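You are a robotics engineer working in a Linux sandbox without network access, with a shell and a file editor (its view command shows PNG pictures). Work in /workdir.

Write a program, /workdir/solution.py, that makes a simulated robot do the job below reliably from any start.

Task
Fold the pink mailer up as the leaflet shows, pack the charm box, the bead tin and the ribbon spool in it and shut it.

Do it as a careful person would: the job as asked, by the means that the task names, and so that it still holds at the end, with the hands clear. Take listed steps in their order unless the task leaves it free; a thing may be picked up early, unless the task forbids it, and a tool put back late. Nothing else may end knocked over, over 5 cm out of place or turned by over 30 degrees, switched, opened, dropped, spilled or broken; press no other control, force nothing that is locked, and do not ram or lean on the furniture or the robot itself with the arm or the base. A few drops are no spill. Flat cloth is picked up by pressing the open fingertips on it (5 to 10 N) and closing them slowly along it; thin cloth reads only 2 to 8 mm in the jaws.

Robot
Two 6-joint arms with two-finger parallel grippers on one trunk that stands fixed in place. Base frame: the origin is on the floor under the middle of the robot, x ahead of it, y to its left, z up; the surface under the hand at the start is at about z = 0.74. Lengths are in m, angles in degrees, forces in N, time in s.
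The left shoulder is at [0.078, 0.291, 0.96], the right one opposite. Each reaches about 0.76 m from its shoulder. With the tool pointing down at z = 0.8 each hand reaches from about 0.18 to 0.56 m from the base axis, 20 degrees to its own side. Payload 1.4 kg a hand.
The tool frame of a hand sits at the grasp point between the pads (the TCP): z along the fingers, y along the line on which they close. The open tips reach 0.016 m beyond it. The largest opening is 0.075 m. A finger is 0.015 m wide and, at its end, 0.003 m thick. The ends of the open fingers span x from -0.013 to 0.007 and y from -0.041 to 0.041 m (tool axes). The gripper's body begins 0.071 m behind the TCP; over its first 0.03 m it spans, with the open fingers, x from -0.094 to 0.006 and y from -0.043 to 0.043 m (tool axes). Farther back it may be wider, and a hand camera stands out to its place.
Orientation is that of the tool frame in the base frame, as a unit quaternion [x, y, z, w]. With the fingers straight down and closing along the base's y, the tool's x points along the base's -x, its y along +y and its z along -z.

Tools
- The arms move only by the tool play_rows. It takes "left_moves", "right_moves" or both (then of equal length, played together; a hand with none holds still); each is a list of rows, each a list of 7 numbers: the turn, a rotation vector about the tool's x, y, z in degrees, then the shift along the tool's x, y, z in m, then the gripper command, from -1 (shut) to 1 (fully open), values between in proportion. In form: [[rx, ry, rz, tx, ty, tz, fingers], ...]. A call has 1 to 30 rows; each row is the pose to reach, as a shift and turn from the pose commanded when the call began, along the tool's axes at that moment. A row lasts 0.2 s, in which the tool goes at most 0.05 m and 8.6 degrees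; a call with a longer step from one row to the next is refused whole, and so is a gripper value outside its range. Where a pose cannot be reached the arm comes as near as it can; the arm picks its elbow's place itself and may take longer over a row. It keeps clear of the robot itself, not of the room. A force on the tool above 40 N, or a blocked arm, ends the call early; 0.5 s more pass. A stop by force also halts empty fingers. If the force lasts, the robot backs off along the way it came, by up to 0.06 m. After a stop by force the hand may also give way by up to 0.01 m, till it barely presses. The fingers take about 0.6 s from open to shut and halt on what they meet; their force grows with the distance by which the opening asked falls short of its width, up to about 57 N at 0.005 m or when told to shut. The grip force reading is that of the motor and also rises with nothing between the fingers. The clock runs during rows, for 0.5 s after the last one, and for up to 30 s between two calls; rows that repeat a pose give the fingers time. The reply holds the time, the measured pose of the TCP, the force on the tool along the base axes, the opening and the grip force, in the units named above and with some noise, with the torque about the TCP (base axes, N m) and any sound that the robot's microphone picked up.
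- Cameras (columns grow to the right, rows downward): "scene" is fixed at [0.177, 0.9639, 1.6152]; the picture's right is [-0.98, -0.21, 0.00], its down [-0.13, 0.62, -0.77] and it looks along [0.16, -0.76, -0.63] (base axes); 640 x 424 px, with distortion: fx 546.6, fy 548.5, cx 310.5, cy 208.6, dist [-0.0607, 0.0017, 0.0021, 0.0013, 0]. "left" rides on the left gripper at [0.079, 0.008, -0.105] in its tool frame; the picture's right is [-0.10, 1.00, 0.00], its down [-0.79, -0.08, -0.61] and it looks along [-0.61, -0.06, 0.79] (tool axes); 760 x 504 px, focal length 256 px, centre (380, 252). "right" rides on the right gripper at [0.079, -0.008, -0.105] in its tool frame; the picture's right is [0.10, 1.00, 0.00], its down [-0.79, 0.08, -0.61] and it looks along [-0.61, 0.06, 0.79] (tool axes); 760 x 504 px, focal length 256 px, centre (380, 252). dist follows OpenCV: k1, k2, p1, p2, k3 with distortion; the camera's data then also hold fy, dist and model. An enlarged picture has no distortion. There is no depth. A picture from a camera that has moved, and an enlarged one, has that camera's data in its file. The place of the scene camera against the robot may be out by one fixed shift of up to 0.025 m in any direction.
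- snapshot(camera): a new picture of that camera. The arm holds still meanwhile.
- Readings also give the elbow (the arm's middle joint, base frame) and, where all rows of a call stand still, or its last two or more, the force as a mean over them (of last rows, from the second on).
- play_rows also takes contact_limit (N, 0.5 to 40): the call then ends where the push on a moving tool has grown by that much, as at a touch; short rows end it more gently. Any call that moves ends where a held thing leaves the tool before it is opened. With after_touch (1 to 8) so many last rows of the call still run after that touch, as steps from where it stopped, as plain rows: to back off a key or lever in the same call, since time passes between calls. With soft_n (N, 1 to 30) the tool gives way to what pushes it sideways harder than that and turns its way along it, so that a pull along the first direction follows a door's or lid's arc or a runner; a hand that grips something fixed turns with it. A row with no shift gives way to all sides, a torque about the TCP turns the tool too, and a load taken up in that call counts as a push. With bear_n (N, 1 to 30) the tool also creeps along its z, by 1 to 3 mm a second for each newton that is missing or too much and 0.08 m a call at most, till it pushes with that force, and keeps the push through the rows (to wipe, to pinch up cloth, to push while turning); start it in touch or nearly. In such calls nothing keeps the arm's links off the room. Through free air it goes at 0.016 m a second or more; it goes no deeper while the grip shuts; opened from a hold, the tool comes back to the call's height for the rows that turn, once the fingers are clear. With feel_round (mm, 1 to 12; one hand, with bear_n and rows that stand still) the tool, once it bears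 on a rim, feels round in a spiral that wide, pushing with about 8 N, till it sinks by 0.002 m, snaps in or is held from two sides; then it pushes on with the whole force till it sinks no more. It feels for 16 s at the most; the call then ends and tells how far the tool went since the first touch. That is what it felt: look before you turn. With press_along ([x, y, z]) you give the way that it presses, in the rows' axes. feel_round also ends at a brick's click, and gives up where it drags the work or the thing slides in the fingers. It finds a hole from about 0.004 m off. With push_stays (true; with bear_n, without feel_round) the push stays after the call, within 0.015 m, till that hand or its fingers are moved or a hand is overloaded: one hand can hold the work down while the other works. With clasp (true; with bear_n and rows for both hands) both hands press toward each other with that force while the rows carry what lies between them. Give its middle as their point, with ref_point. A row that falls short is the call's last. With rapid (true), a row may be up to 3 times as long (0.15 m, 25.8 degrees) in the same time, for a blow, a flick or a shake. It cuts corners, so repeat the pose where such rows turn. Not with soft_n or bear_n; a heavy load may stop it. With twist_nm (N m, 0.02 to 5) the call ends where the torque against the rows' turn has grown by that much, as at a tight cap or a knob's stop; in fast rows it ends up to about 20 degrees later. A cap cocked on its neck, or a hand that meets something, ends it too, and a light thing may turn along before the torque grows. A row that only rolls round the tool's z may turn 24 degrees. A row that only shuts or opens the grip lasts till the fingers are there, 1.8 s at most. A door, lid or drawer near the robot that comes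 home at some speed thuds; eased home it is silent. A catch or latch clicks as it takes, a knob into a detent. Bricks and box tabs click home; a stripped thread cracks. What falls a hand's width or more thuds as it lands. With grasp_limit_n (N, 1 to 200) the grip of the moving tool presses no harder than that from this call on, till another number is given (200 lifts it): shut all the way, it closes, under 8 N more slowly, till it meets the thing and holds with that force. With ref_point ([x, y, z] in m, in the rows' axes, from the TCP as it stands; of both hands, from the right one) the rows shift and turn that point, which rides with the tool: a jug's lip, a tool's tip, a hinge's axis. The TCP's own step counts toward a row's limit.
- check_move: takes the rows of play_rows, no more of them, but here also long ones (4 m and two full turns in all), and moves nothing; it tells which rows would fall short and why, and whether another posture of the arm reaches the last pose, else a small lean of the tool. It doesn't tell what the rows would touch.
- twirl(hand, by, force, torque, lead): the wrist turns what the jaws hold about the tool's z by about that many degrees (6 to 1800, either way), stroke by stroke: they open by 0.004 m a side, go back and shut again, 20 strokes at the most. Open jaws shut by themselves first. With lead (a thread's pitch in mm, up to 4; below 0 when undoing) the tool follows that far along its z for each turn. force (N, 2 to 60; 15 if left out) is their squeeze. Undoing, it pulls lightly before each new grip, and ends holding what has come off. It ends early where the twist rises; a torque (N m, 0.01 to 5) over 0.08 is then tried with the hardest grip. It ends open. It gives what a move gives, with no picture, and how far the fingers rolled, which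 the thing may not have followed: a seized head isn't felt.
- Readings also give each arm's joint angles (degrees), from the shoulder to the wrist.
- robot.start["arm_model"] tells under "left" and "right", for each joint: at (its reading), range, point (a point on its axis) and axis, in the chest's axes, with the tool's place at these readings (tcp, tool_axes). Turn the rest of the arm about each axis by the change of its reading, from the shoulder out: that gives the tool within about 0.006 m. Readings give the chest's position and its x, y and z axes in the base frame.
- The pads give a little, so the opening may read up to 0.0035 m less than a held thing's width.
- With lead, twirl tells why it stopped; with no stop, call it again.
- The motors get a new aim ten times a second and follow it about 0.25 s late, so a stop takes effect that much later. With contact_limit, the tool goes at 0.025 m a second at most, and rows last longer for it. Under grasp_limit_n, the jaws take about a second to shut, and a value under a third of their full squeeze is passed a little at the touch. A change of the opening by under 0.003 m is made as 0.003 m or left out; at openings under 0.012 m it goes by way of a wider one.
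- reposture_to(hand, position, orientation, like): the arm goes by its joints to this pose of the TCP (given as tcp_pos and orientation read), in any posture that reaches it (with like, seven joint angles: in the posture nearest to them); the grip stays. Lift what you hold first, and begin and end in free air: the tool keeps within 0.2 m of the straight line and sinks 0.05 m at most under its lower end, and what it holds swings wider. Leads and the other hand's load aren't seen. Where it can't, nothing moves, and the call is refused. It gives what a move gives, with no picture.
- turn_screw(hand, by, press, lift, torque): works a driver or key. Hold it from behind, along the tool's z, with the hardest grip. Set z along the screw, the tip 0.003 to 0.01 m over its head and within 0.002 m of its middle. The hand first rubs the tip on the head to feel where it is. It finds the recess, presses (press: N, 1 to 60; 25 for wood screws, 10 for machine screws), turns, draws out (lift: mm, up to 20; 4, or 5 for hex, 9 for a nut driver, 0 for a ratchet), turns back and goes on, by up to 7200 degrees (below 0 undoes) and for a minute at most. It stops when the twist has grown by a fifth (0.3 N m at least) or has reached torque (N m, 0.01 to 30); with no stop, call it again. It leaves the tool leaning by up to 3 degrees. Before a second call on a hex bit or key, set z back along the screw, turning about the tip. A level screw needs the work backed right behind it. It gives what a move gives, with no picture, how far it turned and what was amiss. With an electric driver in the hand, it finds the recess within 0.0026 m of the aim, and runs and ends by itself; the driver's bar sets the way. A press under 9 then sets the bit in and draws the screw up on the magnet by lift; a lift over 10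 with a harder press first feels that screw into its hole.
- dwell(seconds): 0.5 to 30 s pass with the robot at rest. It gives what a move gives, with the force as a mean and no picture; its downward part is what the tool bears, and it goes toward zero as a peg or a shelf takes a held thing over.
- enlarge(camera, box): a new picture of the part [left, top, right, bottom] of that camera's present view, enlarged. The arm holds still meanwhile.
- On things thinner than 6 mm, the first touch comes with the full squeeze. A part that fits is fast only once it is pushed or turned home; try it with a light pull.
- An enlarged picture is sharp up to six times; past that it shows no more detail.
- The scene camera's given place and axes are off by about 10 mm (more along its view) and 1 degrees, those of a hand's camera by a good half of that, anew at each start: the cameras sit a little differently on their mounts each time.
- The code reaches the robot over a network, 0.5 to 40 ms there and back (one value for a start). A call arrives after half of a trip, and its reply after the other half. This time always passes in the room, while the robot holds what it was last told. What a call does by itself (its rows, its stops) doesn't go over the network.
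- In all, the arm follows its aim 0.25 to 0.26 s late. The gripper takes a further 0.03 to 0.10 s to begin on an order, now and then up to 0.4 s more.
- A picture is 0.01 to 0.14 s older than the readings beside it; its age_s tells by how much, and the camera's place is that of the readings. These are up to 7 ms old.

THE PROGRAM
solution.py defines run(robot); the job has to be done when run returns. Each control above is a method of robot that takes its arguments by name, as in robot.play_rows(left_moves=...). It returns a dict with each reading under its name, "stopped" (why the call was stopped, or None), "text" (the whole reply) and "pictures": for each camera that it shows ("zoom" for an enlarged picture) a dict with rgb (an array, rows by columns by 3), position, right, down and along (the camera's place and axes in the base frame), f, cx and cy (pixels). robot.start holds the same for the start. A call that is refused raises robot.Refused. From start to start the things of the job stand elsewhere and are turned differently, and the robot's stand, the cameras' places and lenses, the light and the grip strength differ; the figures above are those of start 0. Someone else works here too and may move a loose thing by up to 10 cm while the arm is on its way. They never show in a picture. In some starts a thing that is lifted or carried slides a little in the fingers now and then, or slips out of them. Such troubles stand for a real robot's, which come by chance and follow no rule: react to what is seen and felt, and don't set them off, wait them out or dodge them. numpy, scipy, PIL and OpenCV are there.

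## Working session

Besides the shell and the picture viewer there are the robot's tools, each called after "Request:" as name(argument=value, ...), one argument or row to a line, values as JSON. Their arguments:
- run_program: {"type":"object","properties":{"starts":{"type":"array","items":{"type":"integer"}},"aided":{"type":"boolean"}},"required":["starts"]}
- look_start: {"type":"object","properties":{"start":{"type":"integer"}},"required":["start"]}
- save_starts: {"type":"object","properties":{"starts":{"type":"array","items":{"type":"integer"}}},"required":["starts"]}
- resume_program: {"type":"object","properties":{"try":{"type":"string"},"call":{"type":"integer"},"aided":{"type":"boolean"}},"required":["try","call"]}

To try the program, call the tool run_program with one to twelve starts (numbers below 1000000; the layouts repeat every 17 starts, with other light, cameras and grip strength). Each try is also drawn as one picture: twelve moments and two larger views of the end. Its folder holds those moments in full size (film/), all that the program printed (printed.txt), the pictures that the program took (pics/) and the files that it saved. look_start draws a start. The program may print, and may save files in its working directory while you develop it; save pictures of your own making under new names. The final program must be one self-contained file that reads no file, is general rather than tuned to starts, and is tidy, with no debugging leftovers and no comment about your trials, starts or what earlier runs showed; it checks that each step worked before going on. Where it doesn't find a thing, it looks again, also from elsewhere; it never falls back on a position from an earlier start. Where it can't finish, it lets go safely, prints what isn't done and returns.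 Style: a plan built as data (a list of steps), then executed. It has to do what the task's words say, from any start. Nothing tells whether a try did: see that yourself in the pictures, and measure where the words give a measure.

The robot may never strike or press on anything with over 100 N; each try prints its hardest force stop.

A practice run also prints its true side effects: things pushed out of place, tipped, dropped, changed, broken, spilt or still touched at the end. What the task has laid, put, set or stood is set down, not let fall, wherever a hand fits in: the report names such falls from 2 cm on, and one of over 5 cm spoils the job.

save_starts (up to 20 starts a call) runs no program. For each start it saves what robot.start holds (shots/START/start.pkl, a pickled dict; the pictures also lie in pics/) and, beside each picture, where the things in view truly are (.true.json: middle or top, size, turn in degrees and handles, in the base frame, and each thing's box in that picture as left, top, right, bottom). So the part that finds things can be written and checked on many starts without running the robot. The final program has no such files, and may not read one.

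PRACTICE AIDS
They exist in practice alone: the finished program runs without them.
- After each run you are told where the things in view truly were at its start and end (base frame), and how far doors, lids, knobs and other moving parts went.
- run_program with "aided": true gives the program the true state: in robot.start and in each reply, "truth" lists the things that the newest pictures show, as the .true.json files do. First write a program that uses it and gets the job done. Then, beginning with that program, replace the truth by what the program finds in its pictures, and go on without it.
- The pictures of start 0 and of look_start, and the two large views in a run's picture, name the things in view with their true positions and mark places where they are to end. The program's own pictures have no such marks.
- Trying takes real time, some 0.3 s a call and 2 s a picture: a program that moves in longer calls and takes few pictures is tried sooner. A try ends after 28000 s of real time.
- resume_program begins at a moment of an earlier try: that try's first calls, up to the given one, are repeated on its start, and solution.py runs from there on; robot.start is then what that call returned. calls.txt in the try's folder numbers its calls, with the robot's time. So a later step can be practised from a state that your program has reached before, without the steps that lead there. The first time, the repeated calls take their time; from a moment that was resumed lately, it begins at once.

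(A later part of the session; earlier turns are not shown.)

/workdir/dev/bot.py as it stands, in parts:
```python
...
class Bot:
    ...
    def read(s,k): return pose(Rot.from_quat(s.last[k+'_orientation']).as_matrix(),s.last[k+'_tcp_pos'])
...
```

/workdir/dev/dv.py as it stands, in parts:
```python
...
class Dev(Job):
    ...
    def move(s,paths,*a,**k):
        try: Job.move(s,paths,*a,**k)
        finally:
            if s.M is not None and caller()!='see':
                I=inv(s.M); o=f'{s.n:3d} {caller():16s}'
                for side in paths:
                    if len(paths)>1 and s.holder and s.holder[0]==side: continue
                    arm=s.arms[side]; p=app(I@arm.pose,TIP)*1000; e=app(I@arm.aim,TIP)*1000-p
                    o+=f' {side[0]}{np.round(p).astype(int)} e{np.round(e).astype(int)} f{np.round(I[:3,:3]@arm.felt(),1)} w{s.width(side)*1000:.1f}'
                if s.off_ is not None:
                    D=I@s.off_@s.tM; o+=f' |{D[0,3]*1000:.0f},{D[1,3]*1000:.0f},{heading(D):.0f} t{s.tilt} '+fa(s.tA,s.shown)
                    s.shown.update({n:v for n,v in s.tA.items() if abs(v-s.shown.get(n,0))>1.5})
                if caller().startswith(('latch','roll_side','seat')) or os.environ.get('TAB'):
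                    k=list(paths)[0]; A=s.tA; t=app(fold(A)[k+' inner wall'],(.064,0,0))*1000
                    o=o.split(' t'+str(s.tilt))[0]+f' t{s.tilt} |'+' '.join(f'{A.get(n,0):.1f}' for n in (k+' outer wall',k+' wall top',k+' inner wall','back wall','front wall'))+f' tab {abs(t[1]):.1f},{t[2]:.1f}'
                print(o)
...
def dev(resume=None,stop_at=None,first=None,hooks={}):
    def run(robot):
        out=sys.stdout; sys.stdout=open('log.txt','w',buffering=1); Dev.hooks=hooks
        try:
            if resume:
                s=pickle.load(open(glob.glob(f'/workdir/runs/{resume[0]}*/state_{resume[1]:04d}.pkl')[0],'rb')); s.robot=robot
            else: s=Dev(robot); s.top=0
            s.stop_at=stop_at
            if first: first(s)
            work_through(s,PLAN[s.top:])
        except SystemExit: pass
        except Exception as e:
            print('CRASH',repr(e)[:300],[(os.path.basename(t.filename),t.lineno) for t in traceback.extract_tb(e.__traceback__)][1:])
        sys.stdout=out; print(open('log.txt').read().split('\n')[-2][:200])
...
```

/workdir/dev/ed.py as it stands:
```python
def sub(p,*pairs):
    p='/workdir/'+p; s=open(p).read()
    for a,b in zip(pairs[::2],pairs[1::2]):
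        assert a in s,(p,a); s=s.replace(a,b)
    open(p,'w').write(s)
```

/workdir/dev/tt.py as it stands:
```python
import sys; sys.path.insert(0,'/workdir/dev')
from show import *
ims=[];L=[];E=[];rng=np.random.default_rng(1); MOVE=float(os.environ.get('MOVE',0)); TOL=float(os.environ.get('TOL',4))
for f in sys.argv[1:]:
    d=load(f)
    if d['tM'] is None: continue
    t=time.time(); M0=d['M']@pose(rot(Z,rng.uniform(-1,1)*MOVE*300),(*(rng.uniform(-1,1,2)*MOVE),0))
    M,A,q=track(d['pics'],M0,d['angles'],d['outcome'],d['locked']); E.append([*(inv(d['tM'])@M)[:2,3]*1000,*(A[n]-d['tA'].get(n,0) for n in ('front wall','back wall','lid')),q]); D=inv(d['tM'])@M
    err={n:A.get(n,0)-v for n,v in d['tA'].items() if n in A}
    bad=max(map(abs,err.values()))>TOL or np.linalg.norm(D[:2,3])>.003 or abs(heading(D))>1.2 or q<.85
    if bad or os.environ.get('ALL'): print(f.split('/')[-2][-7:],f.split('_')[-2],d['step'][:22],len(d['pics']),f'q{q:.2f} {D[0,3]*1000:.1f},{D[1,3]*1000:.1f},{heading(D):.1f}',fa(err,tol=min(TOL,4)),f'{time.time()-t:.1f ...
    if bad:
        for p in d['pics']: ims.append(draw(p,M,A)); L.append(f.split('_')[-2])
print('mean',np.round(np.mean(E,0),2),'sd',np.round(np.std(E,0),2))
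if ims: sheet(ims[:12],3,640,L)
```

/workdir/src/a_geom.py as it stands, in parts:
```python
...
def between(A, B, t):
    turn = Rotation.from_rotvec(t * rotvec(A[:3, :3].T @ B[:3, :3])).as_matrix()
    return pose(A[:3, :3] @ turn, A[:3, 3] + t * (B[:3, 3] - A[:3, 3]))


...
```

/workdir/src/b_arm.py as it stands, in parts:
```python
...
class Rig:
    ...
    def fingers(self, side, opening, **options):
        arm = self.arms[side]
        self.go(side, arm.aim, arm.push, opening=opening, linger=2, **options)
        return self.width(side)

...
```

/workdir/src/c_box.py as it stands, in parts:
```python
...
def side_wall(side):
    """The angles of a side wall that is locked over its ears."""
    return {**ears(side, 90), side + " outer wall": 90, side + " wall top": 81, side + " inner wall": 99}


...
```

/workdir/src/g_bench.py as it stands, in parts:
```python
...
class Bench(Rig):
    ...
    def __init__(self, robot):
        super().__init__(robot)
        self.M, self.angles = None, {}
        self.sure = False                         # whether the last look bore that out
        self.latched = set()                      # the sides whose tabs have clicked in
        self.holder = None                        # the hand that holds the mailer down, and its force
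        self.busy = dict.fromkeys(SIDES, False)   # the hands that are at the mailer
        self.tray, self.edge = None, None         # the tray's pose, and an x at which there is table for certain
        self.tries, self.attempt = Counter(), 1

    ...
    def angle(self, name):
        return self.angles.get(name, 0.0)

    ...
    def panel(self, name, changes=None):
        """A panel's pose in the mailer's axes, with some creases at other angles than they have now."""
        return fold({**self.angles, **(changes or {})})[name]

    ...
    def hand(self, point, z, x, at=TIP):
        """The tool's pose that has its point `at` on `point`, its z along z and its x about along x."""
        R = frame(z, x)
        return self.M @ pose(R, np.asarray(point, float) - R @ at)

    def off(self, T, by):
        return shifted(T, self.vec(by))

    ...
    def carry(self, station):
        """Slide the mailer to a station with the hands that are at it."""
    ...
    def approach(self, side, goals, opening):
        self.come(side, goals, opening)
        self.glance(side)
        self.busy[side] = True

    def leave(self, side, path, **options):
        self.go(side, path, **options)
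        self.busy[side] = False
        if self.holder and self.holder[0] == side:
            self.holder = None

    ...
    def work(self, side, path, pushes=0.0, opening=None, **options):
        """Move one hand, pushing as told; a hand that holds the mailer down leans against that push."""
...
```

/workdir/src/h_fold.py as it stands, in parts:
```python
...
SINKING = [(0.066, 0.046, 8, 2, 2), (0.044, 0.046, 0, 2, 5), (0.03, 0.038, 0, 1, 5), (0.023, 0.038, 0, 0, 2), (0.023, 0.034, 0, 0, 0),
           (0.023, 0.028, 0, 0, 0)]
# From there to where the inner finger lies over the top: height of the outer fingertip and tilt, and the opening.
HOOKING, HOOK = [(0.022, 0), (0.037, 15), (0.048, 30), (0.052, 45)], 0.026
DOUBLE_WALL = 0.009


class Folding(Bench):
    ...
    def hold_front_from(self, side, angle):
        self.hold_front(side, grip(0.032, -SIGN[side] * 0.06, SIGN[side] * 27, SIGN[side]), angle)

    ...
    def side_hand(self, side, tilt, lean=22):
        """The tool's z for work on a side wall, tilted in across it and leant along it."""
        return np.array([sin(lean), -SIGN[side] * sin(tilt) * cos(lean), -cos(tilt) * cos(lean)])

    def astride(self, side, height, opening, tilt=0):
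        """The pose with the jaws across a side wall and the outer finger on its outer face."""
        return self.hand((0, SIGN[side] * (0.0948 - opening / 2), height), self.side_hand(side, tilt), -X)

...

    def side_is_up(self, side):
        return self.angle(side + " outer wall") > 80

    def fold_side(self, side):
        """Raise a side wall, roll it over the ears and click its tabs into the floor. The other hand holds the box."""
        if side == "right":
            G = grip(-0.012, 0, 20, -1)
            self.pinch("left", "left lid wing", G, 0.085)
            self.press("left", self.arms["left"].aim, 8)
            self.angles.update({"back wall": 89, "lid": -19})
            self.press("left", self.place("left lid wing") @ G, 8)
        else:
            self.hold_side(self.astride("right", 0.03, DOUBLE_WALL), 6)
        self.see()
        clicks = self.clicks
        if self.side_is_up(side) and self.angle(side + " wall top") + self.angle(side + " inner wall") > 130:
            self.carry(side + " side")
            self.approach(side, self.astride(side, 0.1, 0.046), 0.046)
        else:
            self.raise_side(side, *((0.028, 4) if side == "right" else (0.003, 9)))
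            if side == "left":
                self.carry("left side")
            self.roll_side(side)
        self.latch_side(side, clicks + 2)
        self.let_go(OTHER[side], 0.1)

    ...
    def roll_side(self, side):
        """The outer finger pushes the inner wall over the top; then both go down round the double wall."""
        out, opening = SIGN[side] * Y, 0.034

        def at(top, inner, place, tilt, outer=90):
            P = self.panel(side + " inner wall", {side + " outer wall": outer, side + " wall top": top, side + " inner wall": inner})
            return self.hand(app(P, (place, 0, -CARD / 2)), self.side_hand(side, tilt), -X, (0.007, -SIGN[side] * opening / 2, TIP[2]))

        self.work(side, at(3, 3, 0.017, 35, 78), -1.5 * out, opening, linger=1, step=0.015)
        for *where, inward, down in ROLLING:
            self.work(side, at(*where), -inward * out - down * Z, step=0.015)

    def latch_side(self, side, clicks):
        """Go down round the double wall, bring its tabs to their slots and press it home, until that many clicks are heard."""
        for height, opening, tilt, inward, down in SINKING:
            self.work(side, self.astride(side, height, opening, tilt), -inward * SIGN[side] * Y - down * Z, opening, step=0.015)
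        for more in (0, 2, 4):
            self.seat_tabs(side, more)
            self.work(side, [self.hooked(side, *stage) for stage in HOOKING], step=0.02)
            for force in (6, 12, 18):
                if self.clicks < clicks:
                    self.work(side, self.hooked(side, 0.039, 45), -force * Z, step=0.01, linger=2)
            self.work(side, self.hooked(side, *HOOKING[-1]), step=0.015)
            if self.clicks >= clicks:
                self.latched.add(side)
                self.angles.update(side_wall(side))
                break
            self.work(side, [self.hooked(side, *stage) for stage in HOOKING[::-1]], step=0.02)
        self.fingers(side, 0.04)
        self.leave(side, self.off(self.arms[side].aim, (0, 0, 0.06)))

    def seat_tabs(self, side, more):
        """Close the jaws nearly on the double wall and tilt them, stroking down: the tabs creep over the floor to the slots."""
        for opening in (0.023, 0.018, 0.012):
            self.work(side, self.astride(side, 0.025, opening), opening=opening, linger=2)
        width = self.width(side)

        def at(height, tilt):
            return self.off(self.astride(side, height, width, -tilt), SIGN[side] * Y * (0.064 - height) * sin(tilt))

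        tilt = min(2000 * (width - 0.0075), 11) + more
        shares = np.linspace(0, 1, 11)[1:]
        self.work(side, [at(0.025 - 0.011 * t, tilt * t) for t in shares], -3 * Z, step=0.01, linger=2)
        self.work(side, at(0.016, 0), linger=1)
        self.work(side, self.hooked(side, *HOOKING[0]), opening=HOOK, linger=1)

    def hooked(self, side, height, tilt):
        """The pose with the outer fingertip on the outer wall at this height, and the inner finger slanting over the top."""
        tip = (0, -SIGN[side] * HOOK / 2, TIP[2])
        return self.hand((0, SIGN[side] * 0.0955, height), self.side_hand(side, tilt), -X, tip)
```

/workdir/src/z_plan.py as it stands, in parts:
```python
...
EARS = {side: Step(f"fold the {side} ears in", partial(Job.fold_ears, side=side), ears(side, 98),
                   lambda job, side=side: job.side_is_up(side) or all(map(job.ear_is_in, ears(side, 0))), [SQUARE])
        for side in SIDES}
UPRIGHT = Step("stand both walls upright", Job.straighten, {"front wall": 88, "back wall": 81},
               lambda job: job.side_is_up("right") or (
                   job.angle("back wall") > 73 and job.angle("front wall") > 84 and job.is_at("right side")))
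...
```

```bash
cd /workdir; awk '/roll_side/,0' runs/086_start8/log.txt | cut -c1-150 | head -75
```

```text
484 roll_side:278    r[4 -120 79] e[3 -7 0] f[-0.3 0.4 -0] w34.0 |-1,3,-1 t0 |82.3 4.0 3.4 87.9 87.2 tab 102.5,134.9
486 roll_side:280    r[1 -99 78] e[6 -5 0] f[0.2 4.6 -3.2] w33.8 |-1,2,-1 t0 |90.6 14.1 10.3 87.9 87.2 tab 63.8,129.3
488 roll_side:280    r[1 -90 73] e[6 -5 1] f[-0.2 3.6 -5] w34.2 |-1,2,-1 t0 |90.6 35.4 11.7 87.9 87.2 tab 41.2,113.2
490 roll_side:280    r[1 -84 62] e[6 -7 4] f[-0.9 2 -6.7] w34.2 |-1,2,-1 t0 |90.5 66.3 11.2 87.9 87.0 tab 23.7,80.6
492 roll_side:280    r[-1 -85 51] e[8 -5 7] f[-0.6 1 -8.6] w34.2 |-1,3,-1 t0 |89.5 94.1 11.8 87.9 87.2 tab 25.2,47.1
494 roll_side:280    r[-1 -81 63] e[8 -4 2] f[0.3 1.3 -2.4] w34.0 |-1,2,-1 t0 |90.5 74.5 5.3 87.9 87.2 tab 22.9,77.1
496 latch_side:285   r[-2 -69 65] e[2 -3 1] f[-0.1 1.4 -3.7] w45.9 |-1,3,-1 t0 |90.5 81.0 5.9 87.9 87.2 tab 21.9,68.4
498 latch_side:285   r[-2 -69 41] e[3 -3 3] f[-0.4 0.9 -2.9] w46.1 |-1,3,-1 t0 |90.5 98.6 23.2 87.9 87.4 tab 31.7,29.2
500 latch_side:285   r[-4 -73 27] e[4 -3 3] f[-1 0.3 -0.7] w38.2 |-1,3,-1 t0 |90.5 98.9 43.8 87.9 87.4 tab 47.5,12.1
502 latch_side:285   r[-3 -73 21] e[3 -3 2] f[-0.2 -0.5 -0.6] w38.1 |-1,3,-1 t0 |90.4 98.9 47.4 87.9 87.4 tab 50.8,9.9
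504 latch_side:285   r[-3 -76 21] e[3 -2 2] f[-0.6 -0.5 2.2] w32.3 |-1,3,-1 t0 |90.4 98.8 53.2 87.9 87.4 tab 56.3,6.7
506 latch_side:285   r[-3 -78 21] e[3 -2 2] f[-0.7 -0.4 3.2] w26.5 |-1,3,-1 t0 |90.4 98.8 59.7 87.9 87.4 tab 62.9,3.7
    ! 508 stopped in row 3 (right hand): the held thing left the tool; the commanded pose is now the measured one
510 seat_tabs:304    r[-3 -80 22] e[3 -3 3] f[-0.3 -0.7 1.4] w23.1 |-1,3,-1 t0 |88.8 82.7 80.6 88.0 87.2 tab 68.0,4.6
512 seat_tabs:304    r[-3 -83 23] e[3 -3 2] f[-0.3 -0.6 1.5] w18.4 |-1,3,-1 t0 |89.2 80.0 88.3 88.0 87.2 tab 73.5,3.3
    ! 514 stopped in row 2 (right hand): the held thing left the tool; the commanded pose is now the measured one
516 seat_tabs:304    r[-3 -87 23] e[3 -2 2] f[-0.1 -0.3 1] w11.6 |-1,3,-1 t0 |89.8 69.6 107.8 88.0 87.2 tab 83.8,3.0
518 seat_tabs:312    r[-2 -89 16] e[2 -7 -2] f[1.3 -2.2 -5.7] w12.6 |-1,3,-1 t0 |90.4 68.7 109.9 88.1 87.2 tab 85.2,3.0
    ! 520 stopped in row 3 (right hand): the held thing left the tool; the commanded pose is now the measured one
522 seat_tabs:313    r[-2 -87 16] e[3 -2 0] f[0.3 -0.2 -0.2] w11.2 |-1,3,-1 t0 |89.9 69.4 109.1 88.1 87.2 tab 85.1,3.0
524 seat_tabs:314    r[-1 -97 20] e[2 -11 2] f[-0.2 -2.2 1.7] w26.5 |-2,1,-0 t2 |89.9 69.4 109.1 88.1 87.2 tab 85.1,3.0
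526 latch_side:288   r[-2 -99 44] e[2 -5 -2] f[-0.3 -5.1 6.4] w32.5 |-13,-12,3 t8 |86.9 28.8 113.6 87.0 87.1 tab 51.9,22.2
528 latch_side:291   r[-3 -101 41] e[3 -4 -12] f[2.4 -1.7 -4.7] w32.6 |-13,-13,4 t7 |87.1 23.4 118.1 86.8 87.1 tab 51.7,23.0
530 latch_side:291   r[-6 -101 37] e[6 -3 -7] f[2.1 -1.6 -9.8] w32.1 |-12,-13,4 t3 |87.7 16.9 124.6 86.8 87.1 tab 52.2,22.8
532 latch_side:291   r[-8 -101 33] e[8 -3 -4] f[1.9 -1.9 -14.9] w32.0 |-10,-12,3 t1 |87.9 13.7 127.7 86.8 87.2 tab 52.5,22.8
534 latch_side:292   r[-6 -99 39] e[6 -6 4] f[-0.2 -4.8 6.5] w31.1 |-8,-12,3 t1 |89.0 1.5 138.6 86.8 87.2 tab 52.4,23.1
    ! 536 stopped in row 6 (right hand): the held thing left the tool; the commanded pose is now the measured one
538 latch_side:297   r[0 -106 22] e[0 -3 0] f[0.9 -0.8 -3.1] w25.7 |-6,-12,1 t0 |89.9 57.8 115.0 86.3 87.2 tab 79.4,4.8
540 seat_tabs:304    r[-2 -93 23] e[2 9 2] f[-0.3 1.6 1.5] w23.0 |-7,-10,0 t1 |90.4 55.1 108.5 86.3 87.2 tab 69.5,6.9
542 seat_tabs:304    r[-4 -93 22] e[4 7 3] f[-0.2 1.6 1.7] w16.7 |-8,-9,-0 t1 |90.4 56.5 114.1 86.1 87.1 tab 77.0,5.1
544 seat_tabs:304    r[-3 -96 22] e[4 7 3] f[-0.2 1.6 1.8] w10.9 |-8,-8,-0 t1 |90.3 58.6 118.9 86.0 87.1 tab 84.5,4.2
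546 seat_tabs:312    r[-3 -97 13] e[3 0 1] f[-0.3 -0.9 2] w9.9 |-7,-6,0 t0 |90.4 59.3 120.3 86.0 87.1 tab 86.8,4.0
548 seat_tabs:313    r[-3 -93 13] e[3 4 3] f[0 0.9 0.9] w9.9 |-7,-6,0 t1 |90.4 59.5 119.3 85.9 87.0 tab 85.9,4.0
550 seat_tabs:314    r[-2 -102 19] e[2 -7 3] f[0.4 -1.3 -0.7] w25.8 |-7,-6,0 t1 |90.3 56.1 120.2 85.9 87.0 tab 83.3,4.5
552 latch_side:288   r[-1 -95 42] e[1 -9 1] f[-1.3 -5.5 4.6] w30.3 |-7,-7,1 t1 |87.6 9.6 128.8 85.6 87.0 tab 50.6,25.4
554 latch_side:291   r[-2 -96 39] e[2 -8 -9] f[1.5 -2.9 -5.3] w30.3 |-6,-7,1 t0 |88.2 1.0 135.8 85.6 87.0 tab 50.1,26.2
556 latch_side:291   r[-2 -97 38] e[2 -8 -8] f[1.5 -2.5 -11.6] w30.3 |-6,-7,1 t0 |88.2 -0.4 136.8 85.6 87.0 tab 50.0,26.5
558 latch_side:291   r[-2 -97 37] e[2 -7 -8] f[1.5 -2.3 -17.6] w30.3 |-6,-7,1 t0 |88.2 -0.4 136.8 85.6 87.0 tab 50.0,26.5
560 latch_side:292   r[-2 -96 41] e[2 -9 1] f[-0.9 -3.6 1.9] w30.1 |-6,-7,1 t0 |88.2 -0.9 137.0 85.6 87.0 tab 49.8,26.8
    ! 562 stopped in row 6 (right hand): the held thing left the tool; the commanded pose is now the measured one
564 latch_side:297   r[1 -107 25] e[-1 -1 -3] f[0.6 -0.5 -3] w25.7 |-6,-7,0 t0 |90.4 55.9 120.9 85.4 87.0 tab 83.9,4.5
566 seat_tabs:304    r[0 -92 24] e[0 8 1] f[-1 1.5 2.5] w22.8 |-6,-7,1 t0 |89.2 51.1 112.2 85.3 87.0 tab 69.5,7.9
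568 seat_tabs:304    r[-1 -93 24] e[1 7 1] f[-0.6 1.8 2.1] w17.2 |-7,-6,0 t0 |89.9 52.6 117.3 85.3 86.9 tab 76.5,5.8
570 seat_tabs:304    r[-1 -95 23] e[1 6 2] f[-0.8 1.6 2.5] w10.9 |-7,-6,0 t0 |90.4 56.0 121.1 85.3 86.9 tab 84.2,4.4
572 seat_tabs:312    r[1 -100 19] e[0 1 -5] f[1.2 -0.5 -5.9] w14.3 |-7,-6,0 t0 |90.4 61.4 118.3 85.3 86.9 tab 86.8,3.8
    ! 574 stopped in row 4 (right hand): the held thing left the tool; the commanded pose is now the measured one
576 seat_tabs:313    r[0 -93 18] e[0 4 -2] f[0.7 1 -2.2] w12.1 |-7,-6,0 t0 |90.2 57.7 118.6 85.3 86.9 tab 83.2,4.3
578 seat_tabs:314    r[0 -100 21] e[0 -8 1] f[-0.7 -1.5 2.2] w26.2 |-7,-6,0 t0 |90.2 51.8 121.1 85.3 86.9 tab 79.9,5.3
580 latch_side:288   r[-2 -97 45] e[2 -7 -2] f[-0 -2.9 1.7] w28.1 |-6,-6,1 t0 |85.9 30.4 107.7 85.3 86.9 tab 48.7,26.2
582 latch_side:291   r[-3 -98 43] e[3 -6 -13] f[2.7 0.6 -9.6] w28.2 |-6,-6,1 t0 |85.9 23.5 113.2 85.3 86.9 tab 48.4,27.6
584 latch_side:291   r[-3 -99 42] e[3 -6 -12] f[2.7 0.7 -15.5] w28.2 |-6,-6,1 t0 |85.9 23.3 113.3 85.3 86.9 tab 48.3,27.7
586 latch_side:291   r[-3 -99 41] e[3 -5 -12] f[2.7 0.9 -21.5] w28.4 |-6,-6,1 t0 |85.9 23.4 113.3 85.3 86.9 tab 48.4,27.6
588 latch_side:292   r[-2 -98 46] e[2 -7 -3] f[0.3 -0.9 -1.2] w27.9 |-6,-6,1 t0 |85.9 22.8 113.7 85.3 86.9 tab 48.3,27.8
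    ! 590 stopped in row 5 (right hand): the held thing left the tool; the commanded pose is now the measured one
592 latch_side:297   r[1 -104 24] e[-1 -4 -2] f[0.3 -1.1 -2] w25.3 |-6,-6,1 t0 |90.4 55.3 120.9 85.2 86.9 tab 83.3,4.6
594 latch_side:298   r[1 -106 24] e[-1 -2 -2] f[0.2 -0.7 -1.9] w40.3 |-6,-6,1 t0 |89.7 52.8 115.4 85.2 86.8 tab 74.7,6.2
596 latch_side:299   r[2 -108 83] e[-2 0 -1] f[0.1 -0.2 -0.8] w40.3 |-7,-6,0 t0 |51.8 27.7 81.9 84.2 86.8 tab 72.9,78.3
598 fold_side:250    l[77 66 115] e[-1 3 -1] f[0 1.7 0.4] w2.2 |-8,-6,-0 t0 
600 fold_side:250    l[77 68 110] e[-1 1 4] f[-0.1 1.5 1.6] w40.1 |-8,-6,-1 t0 BW=82 LID=-19
602 fold_side:250    l[87 162 141] e[3 1 4] f[0.1 1 1.8] w40.1 |-8,-6,-0 t0 
  seen (0.354,-0.198,4.0) FW=89 BW=80 LID=-18 LFE=101 LBE=102 RFE=70 RBE=91 ROW=50 RWT=71 RIW=18 q0.91 2s ERR -2.7,0.5,-0.1 RFE=-20 RWT=44 RIW=-64
== fold the right ears in #2 call 606 t=606
608 hold_front:123   l[-58 87 74] e[-2 -4 4] f[-0.3 0 1.1] w40.1 r[-91 -245 213] e[0 -1 1] f[0 0.1 0.9] w40.3 |3,-1,0 t0 
611 hold_front:123   l[-50 56 35] e[-9 4 -1] f[-1.1 0.6 0.4] w40.1 |2,-15,4 t0 LFE=127 BW=80
613 hold_front:123   l[-53 52 36] e[-7 8 -2] f[-0.8 1.3 1.1] w6.5 |8,-13,0 t0 LFE=172
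Trouble as it went to fold the right ears in: the left hand has missed the front wall
615 stand_off:176    l[-51 52 36] e[-1 1 0] f[-0.2 0 0.2] w6.3 |9,-14,-0 t0 BW=79
617 stand_off:176    l[-50 52 35] e[-2 1 1] f[-0.4 0.1 0.5] w21.4 |6,-14,1 t0 LFE=149 FW=85
619 stand_off:176    l[-59 83 132] e[4 -2 6] f[0.1 0.3 1.8] w21.4 |-59,13,-4 t56 LFE=162 FW=69 BW=70
  seen (0.311,-0.182,-0.2) FW=108 BW=78 TF=28 LFE=101 LBE=116 LOW=26 LLW=-20 RFE=98 RBE=97 ROW=52 RWT=50 RIW=17 RLW=-19 q0.37 3s ERR 12.1,6.3,-0.2 FW=
  seen (0.326,-0.190,-0.3) FW=84 BW=97 TF=34 LFE=94 LBE=114 LOW=33 LWT=27 LIW=20 LLW=-28 RFE=100 RBE=80 ROW=64 RWT=30 RIW=4 RLW=-31 q0.35 2s ERR 26.8,
== fold the right ears in #3 call 627 t=626
629 hold_front:123   l[-65 86 74] e[-2 -3 3] f[-0.1 -0.5 0.2] w40.3 r[-45 -259 213] e[1 -1 1] f[0.1 0.1 1] w40.3 |-18,-11,-12 t22 LFE=101 FW=89
Trouble as it went to fold the right ears in: the mailer has been moved
  seen (0.374,-0.238,-0.3) FW=83 BW=105 LID=-5 TF=34 LFE=106 LBE=97 LOW=48 LWT=26 LIW=18 LLW=-27 RFE=84 RBE=92 ROW=66 RWT=42 RIW=8 RLW=-32 q0.25 3s ER
```

```bash
cd /workdir; python3 - <<'EOF'
import sys,re; sys.path.insert(0,'dev')
from ed import sub
s=open('src/h_fold.py').read()
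i=s.index('    def latch_side')
s=s[:i].rstrip()+'''
        for height, opening, tilt, inward, down in SINKING:
            self.work(side, self.astride(side, height, opening, tilt), -inward * out - down * Z, opening, step=0.015)

    def latch_side(self, side, clicks):
        """Bring the inner wall's tabs to their slots and press it home from the top, until that many clicks are heard."""
        for openings in TAB_OPENINGS:
            for opening in (0.023, 0.018):
                self.work(side, self.astride(side, 0.025, opening), opening=opening, linger=2)
            for opening in openings:
                if self.clicks < clicks:
                    self.stroke(side, opening)
            self.work(side, self.hooked(side, *HOOKING[0]), opening=HOOK, linger=1)
            self.work(side, [self.hooked(side, *stage) for stage in HOOKING[1:]], step=0.02)
            for force in (6, 12, 18):
                if self.clicks < clicks or force < 15:
                    self.work(side, self.hooked(side, 0.039, 45), -force * Z, step=0.01, linger=2)
            self.work(side, self.hooked(side, *HOOKING[-1]), step=0.015)
            if self.clicks >= clicks:
                self.latched.add(side)
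                self.angles.update(side_wall(side))
                break
            self.work(side, [self.hooked(side, *stage) for stage in HOOKING[::-1]], step=0.02)
        self.fingers(side, 0.04)
        self.leave(side, self.off(self.arms[side].aim, (0, 0, 0.06)))

    def stroke(self, side, opening):
        """Close the jaws nearly on the double wall and draw them down: if the tabs are over their slots, they catch."""
        self.work(side, self.astride(side, 0.026, 0.0145), opening=0.0145, linger=1)
        self.work(side, self.astride(side, 0.026, opening), opening=opening, linger=4)
        self.work(side, self.astride(side, 0.016, opening), -4 * Z, step=0.01, linger=2)
        self.work(side, self.astride(side, 0.016, opening), opening=0.0145, linger=1)

    def hooked(self, side, height, tilt):
        """The pose with the outer fingertip on the outer wall at this height, and the inner finger slanting over the top."""
        tip = (0, SIGN[side] * HOOK / 2, TIP[2])
        return self.hand((0, SIGN[side] * 0.0955, height), self.side_hand(side, tilt), -X, tip)
'''
s=s.replace('The outer finger pushes the inner wall over the top; then both go down round the double wall.','One finger pushes the inner wall over the top; then the two go down astride the double wall.')
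s=s.replace('DOUBLE_WALL = 0.009','DOUBLE_WALL = 0.009\n# The jaws stop a little off what is asked, so several openings near that of the double wall are tried.\nTAB_OPENINGS = [(0.0108, 0.0102, 0.0096), (0.0114, 0.0105, 0.0099, 0.0092), (0.0111, 0.0102, 0.0096, 0.0088)]')
s=s.replace('''            self.approach(side, self.astride(side, 0.1, 0.046), 0.046)
''','''            above, down = (self.off(self.astride(side, height, 0.04), 0.012 * SIGN[side] * Y) for height in (0.1, 0.025))
            self.approach(side, above, 0.04)
            self.work(side, down, step=0.02)
''')
open('src/h_fold.py','w').write(s)
sub('dev/dv.py',"('latch','roll_side','seat')","('latch','roll_side','stroke')")
EOF
cat > solution.py <<'EOF'
import sys; sys.path.insert(0,'/workdir/dev')
from dv import *
def stop(s):
    if s.tries['roll the right side wall over and lock it']>0: raise SystemExit
run=dev(resume=('084_start8',456),stop_at='bring the box',hooks={'roll the right side wall over and lock it':stop,'fold the right ears in':stop,'stand both walls upright':stop})
EOF
```

```text
(no output)
```

Request:
resume_program(
  try="084_start8",
  call=456,
  aided=true,
)

```text
start 8: the program ran to its end; ended at 643 s after 220 calls; force stops 0; side effects: none; picture: runs/087_start8/film.png
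truly, at the start (base frame, m): pink mailer middle [0.428, -0.105, 0.741], turned -65.0 degrees; charm box middle [0.355, 0.253, 0.752], turned -90.0 degrees; pink mailer inside top [0.432, -0.103, 0.743], turned -65.0 degrees; bead tin middle [0.445, 0.246, 0.752], turned -104.0 degrees; ribbon spool middle [0.535, 0.24, 0.752], turned -79.0 degrees; pink mailer left front ear middle [0.298, -0.038, 0.741], turned to -0.0 degrees (shut 90.0, open 0.0); pink mailer front wall middle [0.347, -0.144, 0.741], turned to 0.0 degrees (shut 90.0, open 0.0); pink mailer left outer wall middle [0.375, 0.008, 0.741], turned to -0.0 degrees (shut 90.0, open 0.0); pink mailer left wall top middle [0.36, 0.039, 0.741], turned to 0.0 degrees (shut 90.0, open 0.0); pink mailer left inner wall middle [0.346, 0.07, 0.741], turned to 0.0 degrees (shut 90.0, open 0.0); order tray middle [0.445, 0.246, 0.744], turned -94.0 degrees; pink mailer left back ear middle [0.46, 0.038, 0.741], turned to 0.0 degrees (shut 90.0, open 0.0); pink mailer right front ear middle [0.397, -0.248, 0.741], turned to -0.0 degrees (shut 90.0, open 0.0); pink mailer back wall middle [0.511, -0.066, 0.741], turned to -0.0 degrees (shut 90.0, open 0.0); pink mailer right outer wall middle [0.482, -0.218, 0.741], turned to -0.0 degrees (shut 90.0, open 0.0); pink mailer right wall top middle [0.497, -0.25, 0.741], turned to 0.0 degrees (shut 90.0, open 0.0)
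truly, at the end (base frame, m): pink mailer middle [0.359, -0.177, 0.741], turned -92.0 degrees; charm box middle [0.355, 0.253, 0.752], turned -90.0 degrees; pink mailer inside top [0.363, -0.178, 0.743], turned -92.0 degrees; bead tin middle [0.445, 0.246, 0.752], turned -104.0 degrees; ribbon spool middle [0.535, 0.24, 0.752], turned -79.0 degrees; pink mailer right lid wing middle [0.436, -0.286, 0.859], turned to 0.1 degrees (shut 90.0, open 0.0); pink mailer tuck flap middle [0.471, -0.182, 0.937], turned to 0.0 degrees (shut 90.0, open 0.0); pink mailer left lid wing middle [0.444, -0.075, 0.859], turned to -0.2 degrees (shut 90.0, open 0.0); pink mailer right wall top middle [0.356, -0.268, 0.805], turned to 80.9 degrees (shut 90.0, open 0.0); pink mailer left wall top middle [0.363, -0.087, 0.805], turned to 81.4 degrees (shut 90.0, open 0.0); pink mailer lid middle [0.44, -0.18, 0.858], turned to -20.7 degrees (shut 90.0, open 0.0); pink mailer left front ear middle [0.33, -0.086, 0.772], turned to 89.5 degrees (shut 90.0, open 0.0); pink mailer right outer wall middle [0.356, -0.271, 0.773], turned to 89.6 degrees (shut 90.0, open 0.0); pink mailer right inner wall middle [0.356, -0.264, 0.775], turned to 98.4 degrees (shut 90.0, open 0.0); pink mailer right front ear middle [0.323, -0.266, 0.772], turned to 89.6 degrees (shut 90.0, open 0.0); pink mailer left outer wall middle [0.363, -0.084, 0.773], turned to 89.6 degrees (shut 90.0, open 0.0)
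truly, parts that move: pink mailer left front ear turns from 90 (shut) to 0 (open) degrees: -0 at the start, -0 to 99.6 on the way, 89.5 at the end; pink mailer front wall turns from 90 (shut) to 0 (open) degrees: 0 at the start, 0 to 89.3 on the way, 89.3 at the end; pink mailer left outer wall turns from 90 (shut) to 0 (open) degrees: -0 at the start, -0 to 90.7 on the way, 89.6 at the end; pink mailer left wall top turns from 90 (shut) to 0 (open) degrees: 0 at the start, 0 to 99.1 on the way, 81.4 at the end; pink mailer left inner wall turns from 90 (shut) to 0 (open) degrees: 0 at the start, 0 to 109.4 on the way, 97.9 at the end; pink mailer left back ear turns from 90 (shut) to 0 (open) degrees: 0 at the start, 0 to 99.3 on the way, 89.5 at the end; pink mailer right front ear turns from 90 (shut) to 0 (open) degrees: -0 at the start, -0 to 98.4 on the way, 89.6 at the end; pink mailer back wall turns from 90 (shut) to 0 (open) degrees: -0 at the start, -0 to 89.4 on the way, 89.4 at the end
  seen (0.365,-0.184,-2.8) FW=93 BW=87 LID=-18 q0.85 0s ERR -2.4,-0.6,0.1
```

```bash
cd /workdir; grep -E "stroke|latch_side|heard|Trouble|seen|==" runs/087_start8/log.txt | cut -c1-150 | head -75
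```

```text
== roll the right side wall over and lock it #1 call 456 t=484
  seen (0.363,-0.191,4.7) FW=91 BW=87 LID=-19 LFE=101 LBE=102 RFE=97 RBE=96 q0.98 0s ERR -2.3,2.4,-0.3 
508 latch_side:292   r[-3 -82 21] e[3 -2 4] f[-1.4 -0.4 4.9] w24.3 |-2,1,-1 t0 |89.4 97.1 63.8 87.5 87.3 tab 65.4,3.5
512 latch_side:292   r[-3 -84 22] e[3 -2 3] f[-0.4 -0.5 1.2] w16.7 |-2,1,-1 t0 |90.1 75.7 93.9 87.5 87.2 tab 75.0,3.2
514 stroke:312       r[-3 -86 23] e[3 -2 3] f[-0.3 -0.5 1.2] w15.5 |-2,1,-1 t0 |89.8 73.6 97.8 87.8 87.2 tab 77.0,3.3
518 stroke:313       r[-4 -89 24] e[4 0 2] f[-0 0 0.8] w10.9 |-2,0,-1 t0 |89.9 69.4 109.2 87.5 87.2 tab 85.2,3.0
520 stroke:314       r[-5 -89 13] e[5 0 3] f[-0.6 -0.1 -1.3] w11.1 |-2,0,-1 t0 |89.9 69.4 109.1 87.5 87.2 tab 85.1,3.0
522 stroke:315       r[-5 -89 13] e[5 -1 3] f[-0.7 -0.2 3.2] w13.9 |-2,0,-1 t0 |89.9 69.5 109.0 87.5 87.2 tab 85.1,3.0
524 stroke:312       r[0 -88 26] e[0 1 0] f[0.1 -0.1 -1.1] w13.9 |-2,0,-1 t0 |89.8 69.5 108.9 87.5 87.2 tab 85.0,3.0
526 stroke:313       r[1 -89 26] e[-1 -1 0] f[-0 -0 -0.6] w10.4 |-2,0,-1 t0 |89.9 69.4 109.0 87.5 87.2 tab 85.0,3.0
528 stroke:314       r[1 -89 17] e[-1 0 -1] f[0.3 0 -5.7] w10.5 |-2,0,-1 t0 |89.9 69.4 109.3 87.5 87.2 tab 85.3,3.0
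530 stroke:315       r[-3 -89 13] e[3 -1 3] f[-0.8 -0.2 2.9] w14.6 |-2,0,-1 t0 |89.9 69.4 109.2 87.5 87.2 tab 85.2,3.0
532 stroke:312       r[0 -87 27] e[0 0 -1] f[0.5 -0.2 -2.2] w14.6 |-2,0,-1 t0 |89.9 69.4 109.1 87.5 87.2 tab 85.1,3.0
534 stroke:313       r[0 -89 28] e[0 -1 -1] f[0.5 -0 -1.9] w9.9 |-2,0,-1 t0 |90.0 69.2 109.7 87.5 87.2 tab 85.5,3.0
    ! 536 heard: click, click
538 stroke:314       r[1 -90 15] e[0 0 1] f[-0.5 0.1 -2.9] w9.5 |-2,0,-1 t0 |89.7 80.4 99.9 87.8 87.8 tab 86.7,1.7
540 stroke:315       r[-1 -89 15] e[2 -1 2] f[-0.5 -0.2 1.6] w14.5 |-2,0,-1 t0 |89.6 80.4 98.9 87.9 87.8 tab 85.6,1.7
542 latch_side:296   r[-5 -84 19] e[5 1 3] f[-0 -0.1 1.3] w25.5 |-2,0,-1 t0 |89.6 80.4 98.9 87.9 87.9 tab 85.6,1.7
544 latch_side:297   r[-1 -89 57] e[1 3 4] f[0.4 0.7 0.7] w25.7 |-2,-0,-1 t1 |89.6 80.4 98.8 87.9 88.0 tab 85.5,1.7
546 latch_side:300   r[-3 -88 44] e[3 2 4] f[1 0.9 -5.4] w26.2 |-2,0,-1 t0 |89.6 80.4 98.8 87.9 88.0 tab 85.5,1.7
548 latch_side:300   r[-4 -89 43] e[4 2 5] f[0.8 0.8 -10.7] w26.5 |-2,0,-1 t0 |89.6 80.4 98.8 87.9 88.0 tab 85.5,1.7
552 latch_side:301   r[0 -89 60] e[0 2 2] f[0.5 1.1 -0.1] w25.7 |-1,-0,-0 t0 |89.6 80.4 98.8 87.9 88.0 tab 85.5,1.7
554 latch_side:307   r[0 -88 61] e[0 2 0] f[1 1.2 -0.6] w39.6 |-1,-0,-0 t0 |89.6 80.4 98.8 87.9 88.0 tab 85.5,1.7
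556 latch_side:308   r[0 -87 122] e[0 1 -1] f[0.8 0.6 -0.1] w39.6 |-0,-0,-1 t0 |89.6 80.4 98.8 89.4 88.0 tab 85.5,1.7
  seen (0.361,-0.192,4.1) FW=91 BW=88 LID=-19 LFE=102 LBE=101 q0.97 0s ERR -1.2,-0.5,0.4 
== roll the left side wall over and lock it #1 call 566 t=562
  seen (0.363,-0.196,5.0) FW=90 BW=88 LID=-19 LFE=100 LBE=101 q0.94 0s ERR 0.4,-4.1,0.8 
620 latch_side:292   l[0 81 20] e[0 2 5] f[-0.1 -0.1 -0.3] w24.0 |1,-2,-1 t0 |89.2 93.7 68.6 89.4 88.5 tab 66.9,3.4
624 latch_side:292   l[0 84 22] e[0 2 3] f[-0.5 0.5 1.5] w19.0 |-0,-2,-1 t0 |89.1 74.6 94.4 89.4 88.5 tab 74.4,3.8
626 stroke:312       l[0 84 23] e[0 3 3] f[-0.2 0.3 0.6] w15.5 |-0,-2,-1 t0 |89.8 73.3 98.3 89.4 88.5 tab 77.3,3.3
630 stroke:313       l[0 88 23] e[0 2 3] f[-0.6 0.6 1.8] w10.5 |-0,-2,-1 t0 |89.9 69.3 109.4 89.4 88.5 tab 85.3,3.0
632 stroke:314       l[-2 88 15] e[2 1 1] f[-0.1 0.4 -2.9] w10.5 |-0,-1,-1 t0 |89.9 69.3 109.3 89.4 88.5 tab 85.2,3.0
634 stroke:315       l[-1 90 14] e[1 0 2] f[-0.4 0.3 1.5] w14.6 |-0,-1,-1 t0 |89.9 69.3 109.3 89.4 88.5 tab 85.2,3.0
636 stroke:312       l[0 91 21] e[0 -3 5] f[-0.3 0.1 1.7] w14.6 |-0,-1,-1 t0 |89.9 69.4 109.3 89.4 88.5 tab 85.3,3.0
638 stroke:313       l[-1 89 24] e[1 1 2] f[-0.3 0.2 1] w10.7 |-0,-1,-1 t0 |89.9 69.3 109.3 89.4 88.5 tab 85.2,3.0
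640 stroke:314       l[-3 90 10] e[3 0 6] f[-0.4 0.7 -1.4] w10.0 |-1,-0,-1 t0 |89.7 76.5 103.0 89.4 88.4 tab 85.9,2.2
642 stroke:315       l[-3 91 6] e[3 -2 10] f[-0.7 0.7 3.7] w14.1 |-1,1,-1 t0 |89.7 79.1 100.1 89.4 88.4 tab 85.5,1.9
644 stroke:312       l[-2 90 20] e[2 -3 6] f[0.1 0 1.5] w13.9 |-1,1,-1 t0 |89.6 79.1 100.1 89.4 88.4 tab 85.5,1.9
    ! 646 heard: click, click
646 stroke:313       l[-2 90 21] e[2 0 5] f[-0.2 0.2 1.5] w10.0 |-1,1,-1 t0 |89.7 80.2 99.4 89.4 89.0 tab 86.0,1.7
648 stroke:314       l[-3 91 8] e[3 -1 8] f[-0.8 0.9 -0.5] w9.9 |-1,1,-1 t0 |89.7 81.4 98.9 89.4 89.2 tab 86.7,1.6
650 stroke:315       l[-3 92 8] e[3 -2 8] f[-0.6 0.6 3.2] w14.8 |-1,1,-1 t0 |89.6 81.4 97.9 89.4 89.2 tab 85.6,1.6
652 latch_side:296   l[3 84 24] e[-3 -2 -2] f[-0.1 -0.1 0.1] w25.8 |-1,1,-1 t0 |89.6 81.4 97.9 89.4 89.2 tab 85.6,1.6
654 latch_side:297   l[-2 87 59] e[2 -1 2] f[-0 0.2 0.9] w25.8 |-1,1,-1 t0 |89.6 81.4 97.9 89.4 89.2 tab 85.6,1.6
656 latch_side:300   l[-6 88 46] e[6 -2 3] f[0.3 0 -5.9] w26.4 |-1,1,-1 t0 |89.6 81.4 97.9 89.4 89.3 tab 85.6,1.6
658 latch_side:300   l[-7 89 42] e[7 -3 6] f[0.3 0.3 -11.4] w26.9 |-1,1,-1 t0 |89.6 81.4 97.9 89.4 89.3 tab 85.6,1.6
662 latch_side:301   l[-7 90 55] e[7 -4 7] f[0.6 -0.8 -0.4] w25.8 |-1,1,-1 t0 |89.6 81.4 97.9 89.4 89.3 tab 85.6,1.6
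664 latch_side:307   l[-5 89 57] e[5 -3 4] f[0.6 -1 -0.6] w39.8 |-1,1,-1 t0 |89.6 81.4 97.9 89.4 89.3 tab 85.6,1.6
666 latch_side:308   l[-1 85 123] e[1 1 -2] f[0.5 -0.9 -1.1] w39.8 |-1,1,-1 t0 |89.6 81.4 97.9 89.4 89.3 tab 85.6,1.6
  seen (0.365,-0.184,-2.8) FW=93 BW=87 LID=-18 q0.85 0s ERR -2.4,-0.6,0.1 
```

```bash
cd /workdir; python3 - <<'EOF'
import sys,re; sys.path.insert(0,'dev')
from ed import sub
s=open('src/h_fold.py').read()
i=s.index('    def latch_side')
s=s[:i]+'''    def latch_side(self, side, clicks):
        """Stroke the inner wall down until its tabs are heard to click in; if they don't, press on its top in between."""
        for number, openings in enumerate(TAB_OPENINGS):
            if number:
                self.work(side, self.hooked(side, *HOOKING[0]), opening=HOOK, linger=1)
                self.work(side, [self.hooked(side, *stage) for stage in HOOKING[1:]], step=0.02)
                self.press_top(side)
            for opening in (0.023, 0.018):
                self.work(side, self.astride(side, 0.025, opening), opening=opening, linger=2)
            for opening in openings:
                if self.clicks < clicks:
                    self.stroke(side, opening, 4 + 2 * number)
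            if self.clicks >= clicks:
                self.latched.add(side)
                self.angles.update(side_wall(side))
                break
        self.fingers(side, 0.04)
        self.leave(side, self.off(self.arms[side].aim, (0.012, 0, 0.085)))

    def stroke(self, side, opening, force):
        """Close the jaws nearly on the double wall, which brings the tabs to their slots, and draw them down."""
        self.work(side, self.astride(side, 0.026, 0.0145), opening=0.0145, linger=1)
        self.work(side, self.astride(side, 0.026, opening), opening=opening, linger=4)
        self.work(side, self.astride(side, 0.017, opening), -force * Z, step=0.01, linger=2)
        self.work(side, self.astride(side, 0.019, opening), opening=0.0145, linger=1)

    def hooked(self, side, height, tilt, opening=HOOK, outer=90):
        """The pose with the outer fingertip on the outer wall at this height, and the inner finger slanting over the top."""
        P = self.panel(side + " outer wall", {side + " outer wall": outer})
        return self.hand(app(P, (height, 0, -0.002)), self.side_hand(side, tilt), -X, (0, SIGN[side] * opening / 2, TIP[2]))

    def press_top(self, side):
        for force in (8, 15, 22):
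            self.work(side, self.hooked(side, 0.036, 45), -force * Z, step=0.01, linger=2)
        self.work(side, [self.hooked(side, *stage) for stage in HOOKING[::-1]], step=0.02)

    def catch_side(self, side):
        """Push a rolled wall that has sprung open upright again, and hook the inner finger over it."""
        inward, now = -1.5 * SIGN[side] * Y, self.angle(side + " outer wall")
        path = [self.hooked(side, 0.05, 45 + (90 - outer) / 5, 0.07, outer) for outer in np.linspace(now - 12, 90, 5)]
        self.approach(side, self.off(path[0], (0, SIGN[side] * 0.04, 0.03)), 0.07)
        self.work(side, path, inward, step=0.015)
        for opening in (0.058, 0.046, 0.036, HOOK):
            self.work(side, self.hooked(side, 0.05, 45, opening), inward)
            self.fingers(side, opening)
        self.press_top(side)
'''
a=s.index('        if self.side_is_up(side) and self.angle'); b=s.index('        else:\n            self.raise_side')
s=s[:a]+'''        if side in self.rolled:
            self.carry(side + " side")
            self.catch_side(side)
'''+s[b:]
s=s.replace('''    def side_is_up(self, side):
        return self.angle(side + " outer wall") > 80

''','')
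s=s.replace('''        for height, opening, tilt, inward, down in SINKING:
''','''        self.rolled.add(side)
        for height, opening, tilt, inward, down in SINKING:
''')
s=re.sub(r'TAB_OPENINGS = .*','TAB_OPENINGS = [(0.0105, 0.0099, 0.0096, 0.0093, 0.0098), (0.0102, 0.0096, 0.009, 0.0099), (0.0108, 0.01, 0.0094, 0.0087)]',s)
s=s.replace('[(0.022, 0), (0.037, 15), (0.048, 30), (0.052, 45)]','[(0.022, 0), (0.036, 15), (0.046, 30), (0.05, 45)]')
s=s.replace('-SIGN[side] * 0.06, SIGN[side] * 27','-SIGN[side] * 0.055, SIGN[side] * 27')
open('src/h_fold.py','w').write(s)
sub('src/z_plan.py','job.side_is_up(side) or','side in job.rolled or','job.side_is_up("right") or','"right" in job.rolled or')
sub('src/g_bench.py','''        self.latched = set()                      # the sides whose tabs have clicked in
''','''        self.rolled, self.latched = set(), set()  # the sides that have been rolled over, and those whose tabs have clicked in
''')
sub('dev/dv.py',"('latch','roll_side','stroke')","('latch','roll_side','stroke','press_top','catch')","s.robot=robot\n","s.robot=robot; s.__dict__.setdefault('rolled',set(s.latched))\n")
EOF
cat > solution.py <<'EOF'
import sys; sys.path.insert(0,'/workdir/dev')
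from dv import *
def first(s): s.rolled.add('right'); s.tries['roll the right side wall over and lock it']=3
run=dev(resume=('086_start8',606),stop_at='roll the left',first=first)
EOF
ls runs/086_start8/state*; awk '/== pry the front of the blank up #1/,/#2/' runs/084_start4/log.txt | cut -c1-330
```

```text
runs/086_start8/state_0456.pkl
runs/086_start8/state_0606.pkl
runs/086_start8/state_0627.pkl
runs/086_start8/state_0638.pkl
runs/086_start8/state_0649.pkl
== pry the front of the blank up #1 call 127 t=106
129 pin_back_wall:54 r[104 -17 72] e[1 2 0] f[-0 -0 0.7] w0.0 l[-303 496 216] e[0 1 -2] f[0.2 0.1 -2.3] w0.0 |-0,-0,0 t0 
132 pin_back_wall:55 r[104 -16 11] e[1 1 0] f[-0 -0.1 1.1] w0.0 |-0,-0,0 t0 
134 pin_back_wall:56 r[101 -17 3] e[3 2 0] f[0.2 0 -2] w0.0 |-0,-0,0 t0 
136 pin_back_wall:57 r[101 -19 0] e[4 4 3] f[0.1 0.3 -20] w0.0 |-0,-0,0 t0 
138 pry:72           l[-112 57 107] e[0 -2 0] f[-0.1 0.2 0.4] w50.3 |-0,0,-0 t0 
140 pry:73           l[-104 53 10] e[1 2 -1] f[-0.4 0.5 0.7] w50.3 |-0,-0,0 t0 
142 pry:74           l[-105 54 1] e[3 1 1] f[-0 0.3 -1.4] w50.3 |-0,-0,0 t0 
144 pry:75           l[-98 57 1] e[1 -1 2] f[2.3 0.3 -0.6] w50.5 |-0,-0,0 t0 
146 pry:76           l[-97 58 1] e[0 -2 2] f[5.5 -0.2 -3.2] w50.5 |-0,-0,0 t0 
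147 pry:78           l[-97 58 1] e[0 -2 2] f[5.5 -0.2 -3.2] w50.5 |-0,-0,0 t0 
Trouble as it went to pry the front of the blank up: left hand would fall short: row 12 (row 12: the arm would meet the other arm; short by 0.01 m and 1.0 degrees; no clear posture reaches the last pose from here; it does with the tool turned by [-7.0, -12.0, 5.0] degrees about the base axes)
149 stand_off:176    l[-98 55 1] e[1 2 -1] f[0.6 -0.1 -0.8] w50.5 |-0,-0,0 t0 
151 stand_off:176    l[-100 57 1] e[2 1 -1] f[0.6 -0.3 -0.9] w65.5 |-0,-0,0 t0 
153 stand_off:176    l[-107 78 103] e[3 0 4] f[-0.5 0.5 1.6] w65.5 |-0,-0,0 t0 
155 stand_off:176    r[100 -18 3] e[-4 -2 -4] f[-0 -0.1 -1.8] w0.0 |-0,-0,0 t0 
157 stand_off:176    r[100 -34 104] e[2 -1 2] f[0.1 -0.1 1.1] w0.0 |-1,-0,0 t0 
  seen (0.365,-0.245,-22.9)  q0.98 0s ERR 0.1,0.4,-0.2 
== pry the front of the blank up #2 call 161 t=135
```

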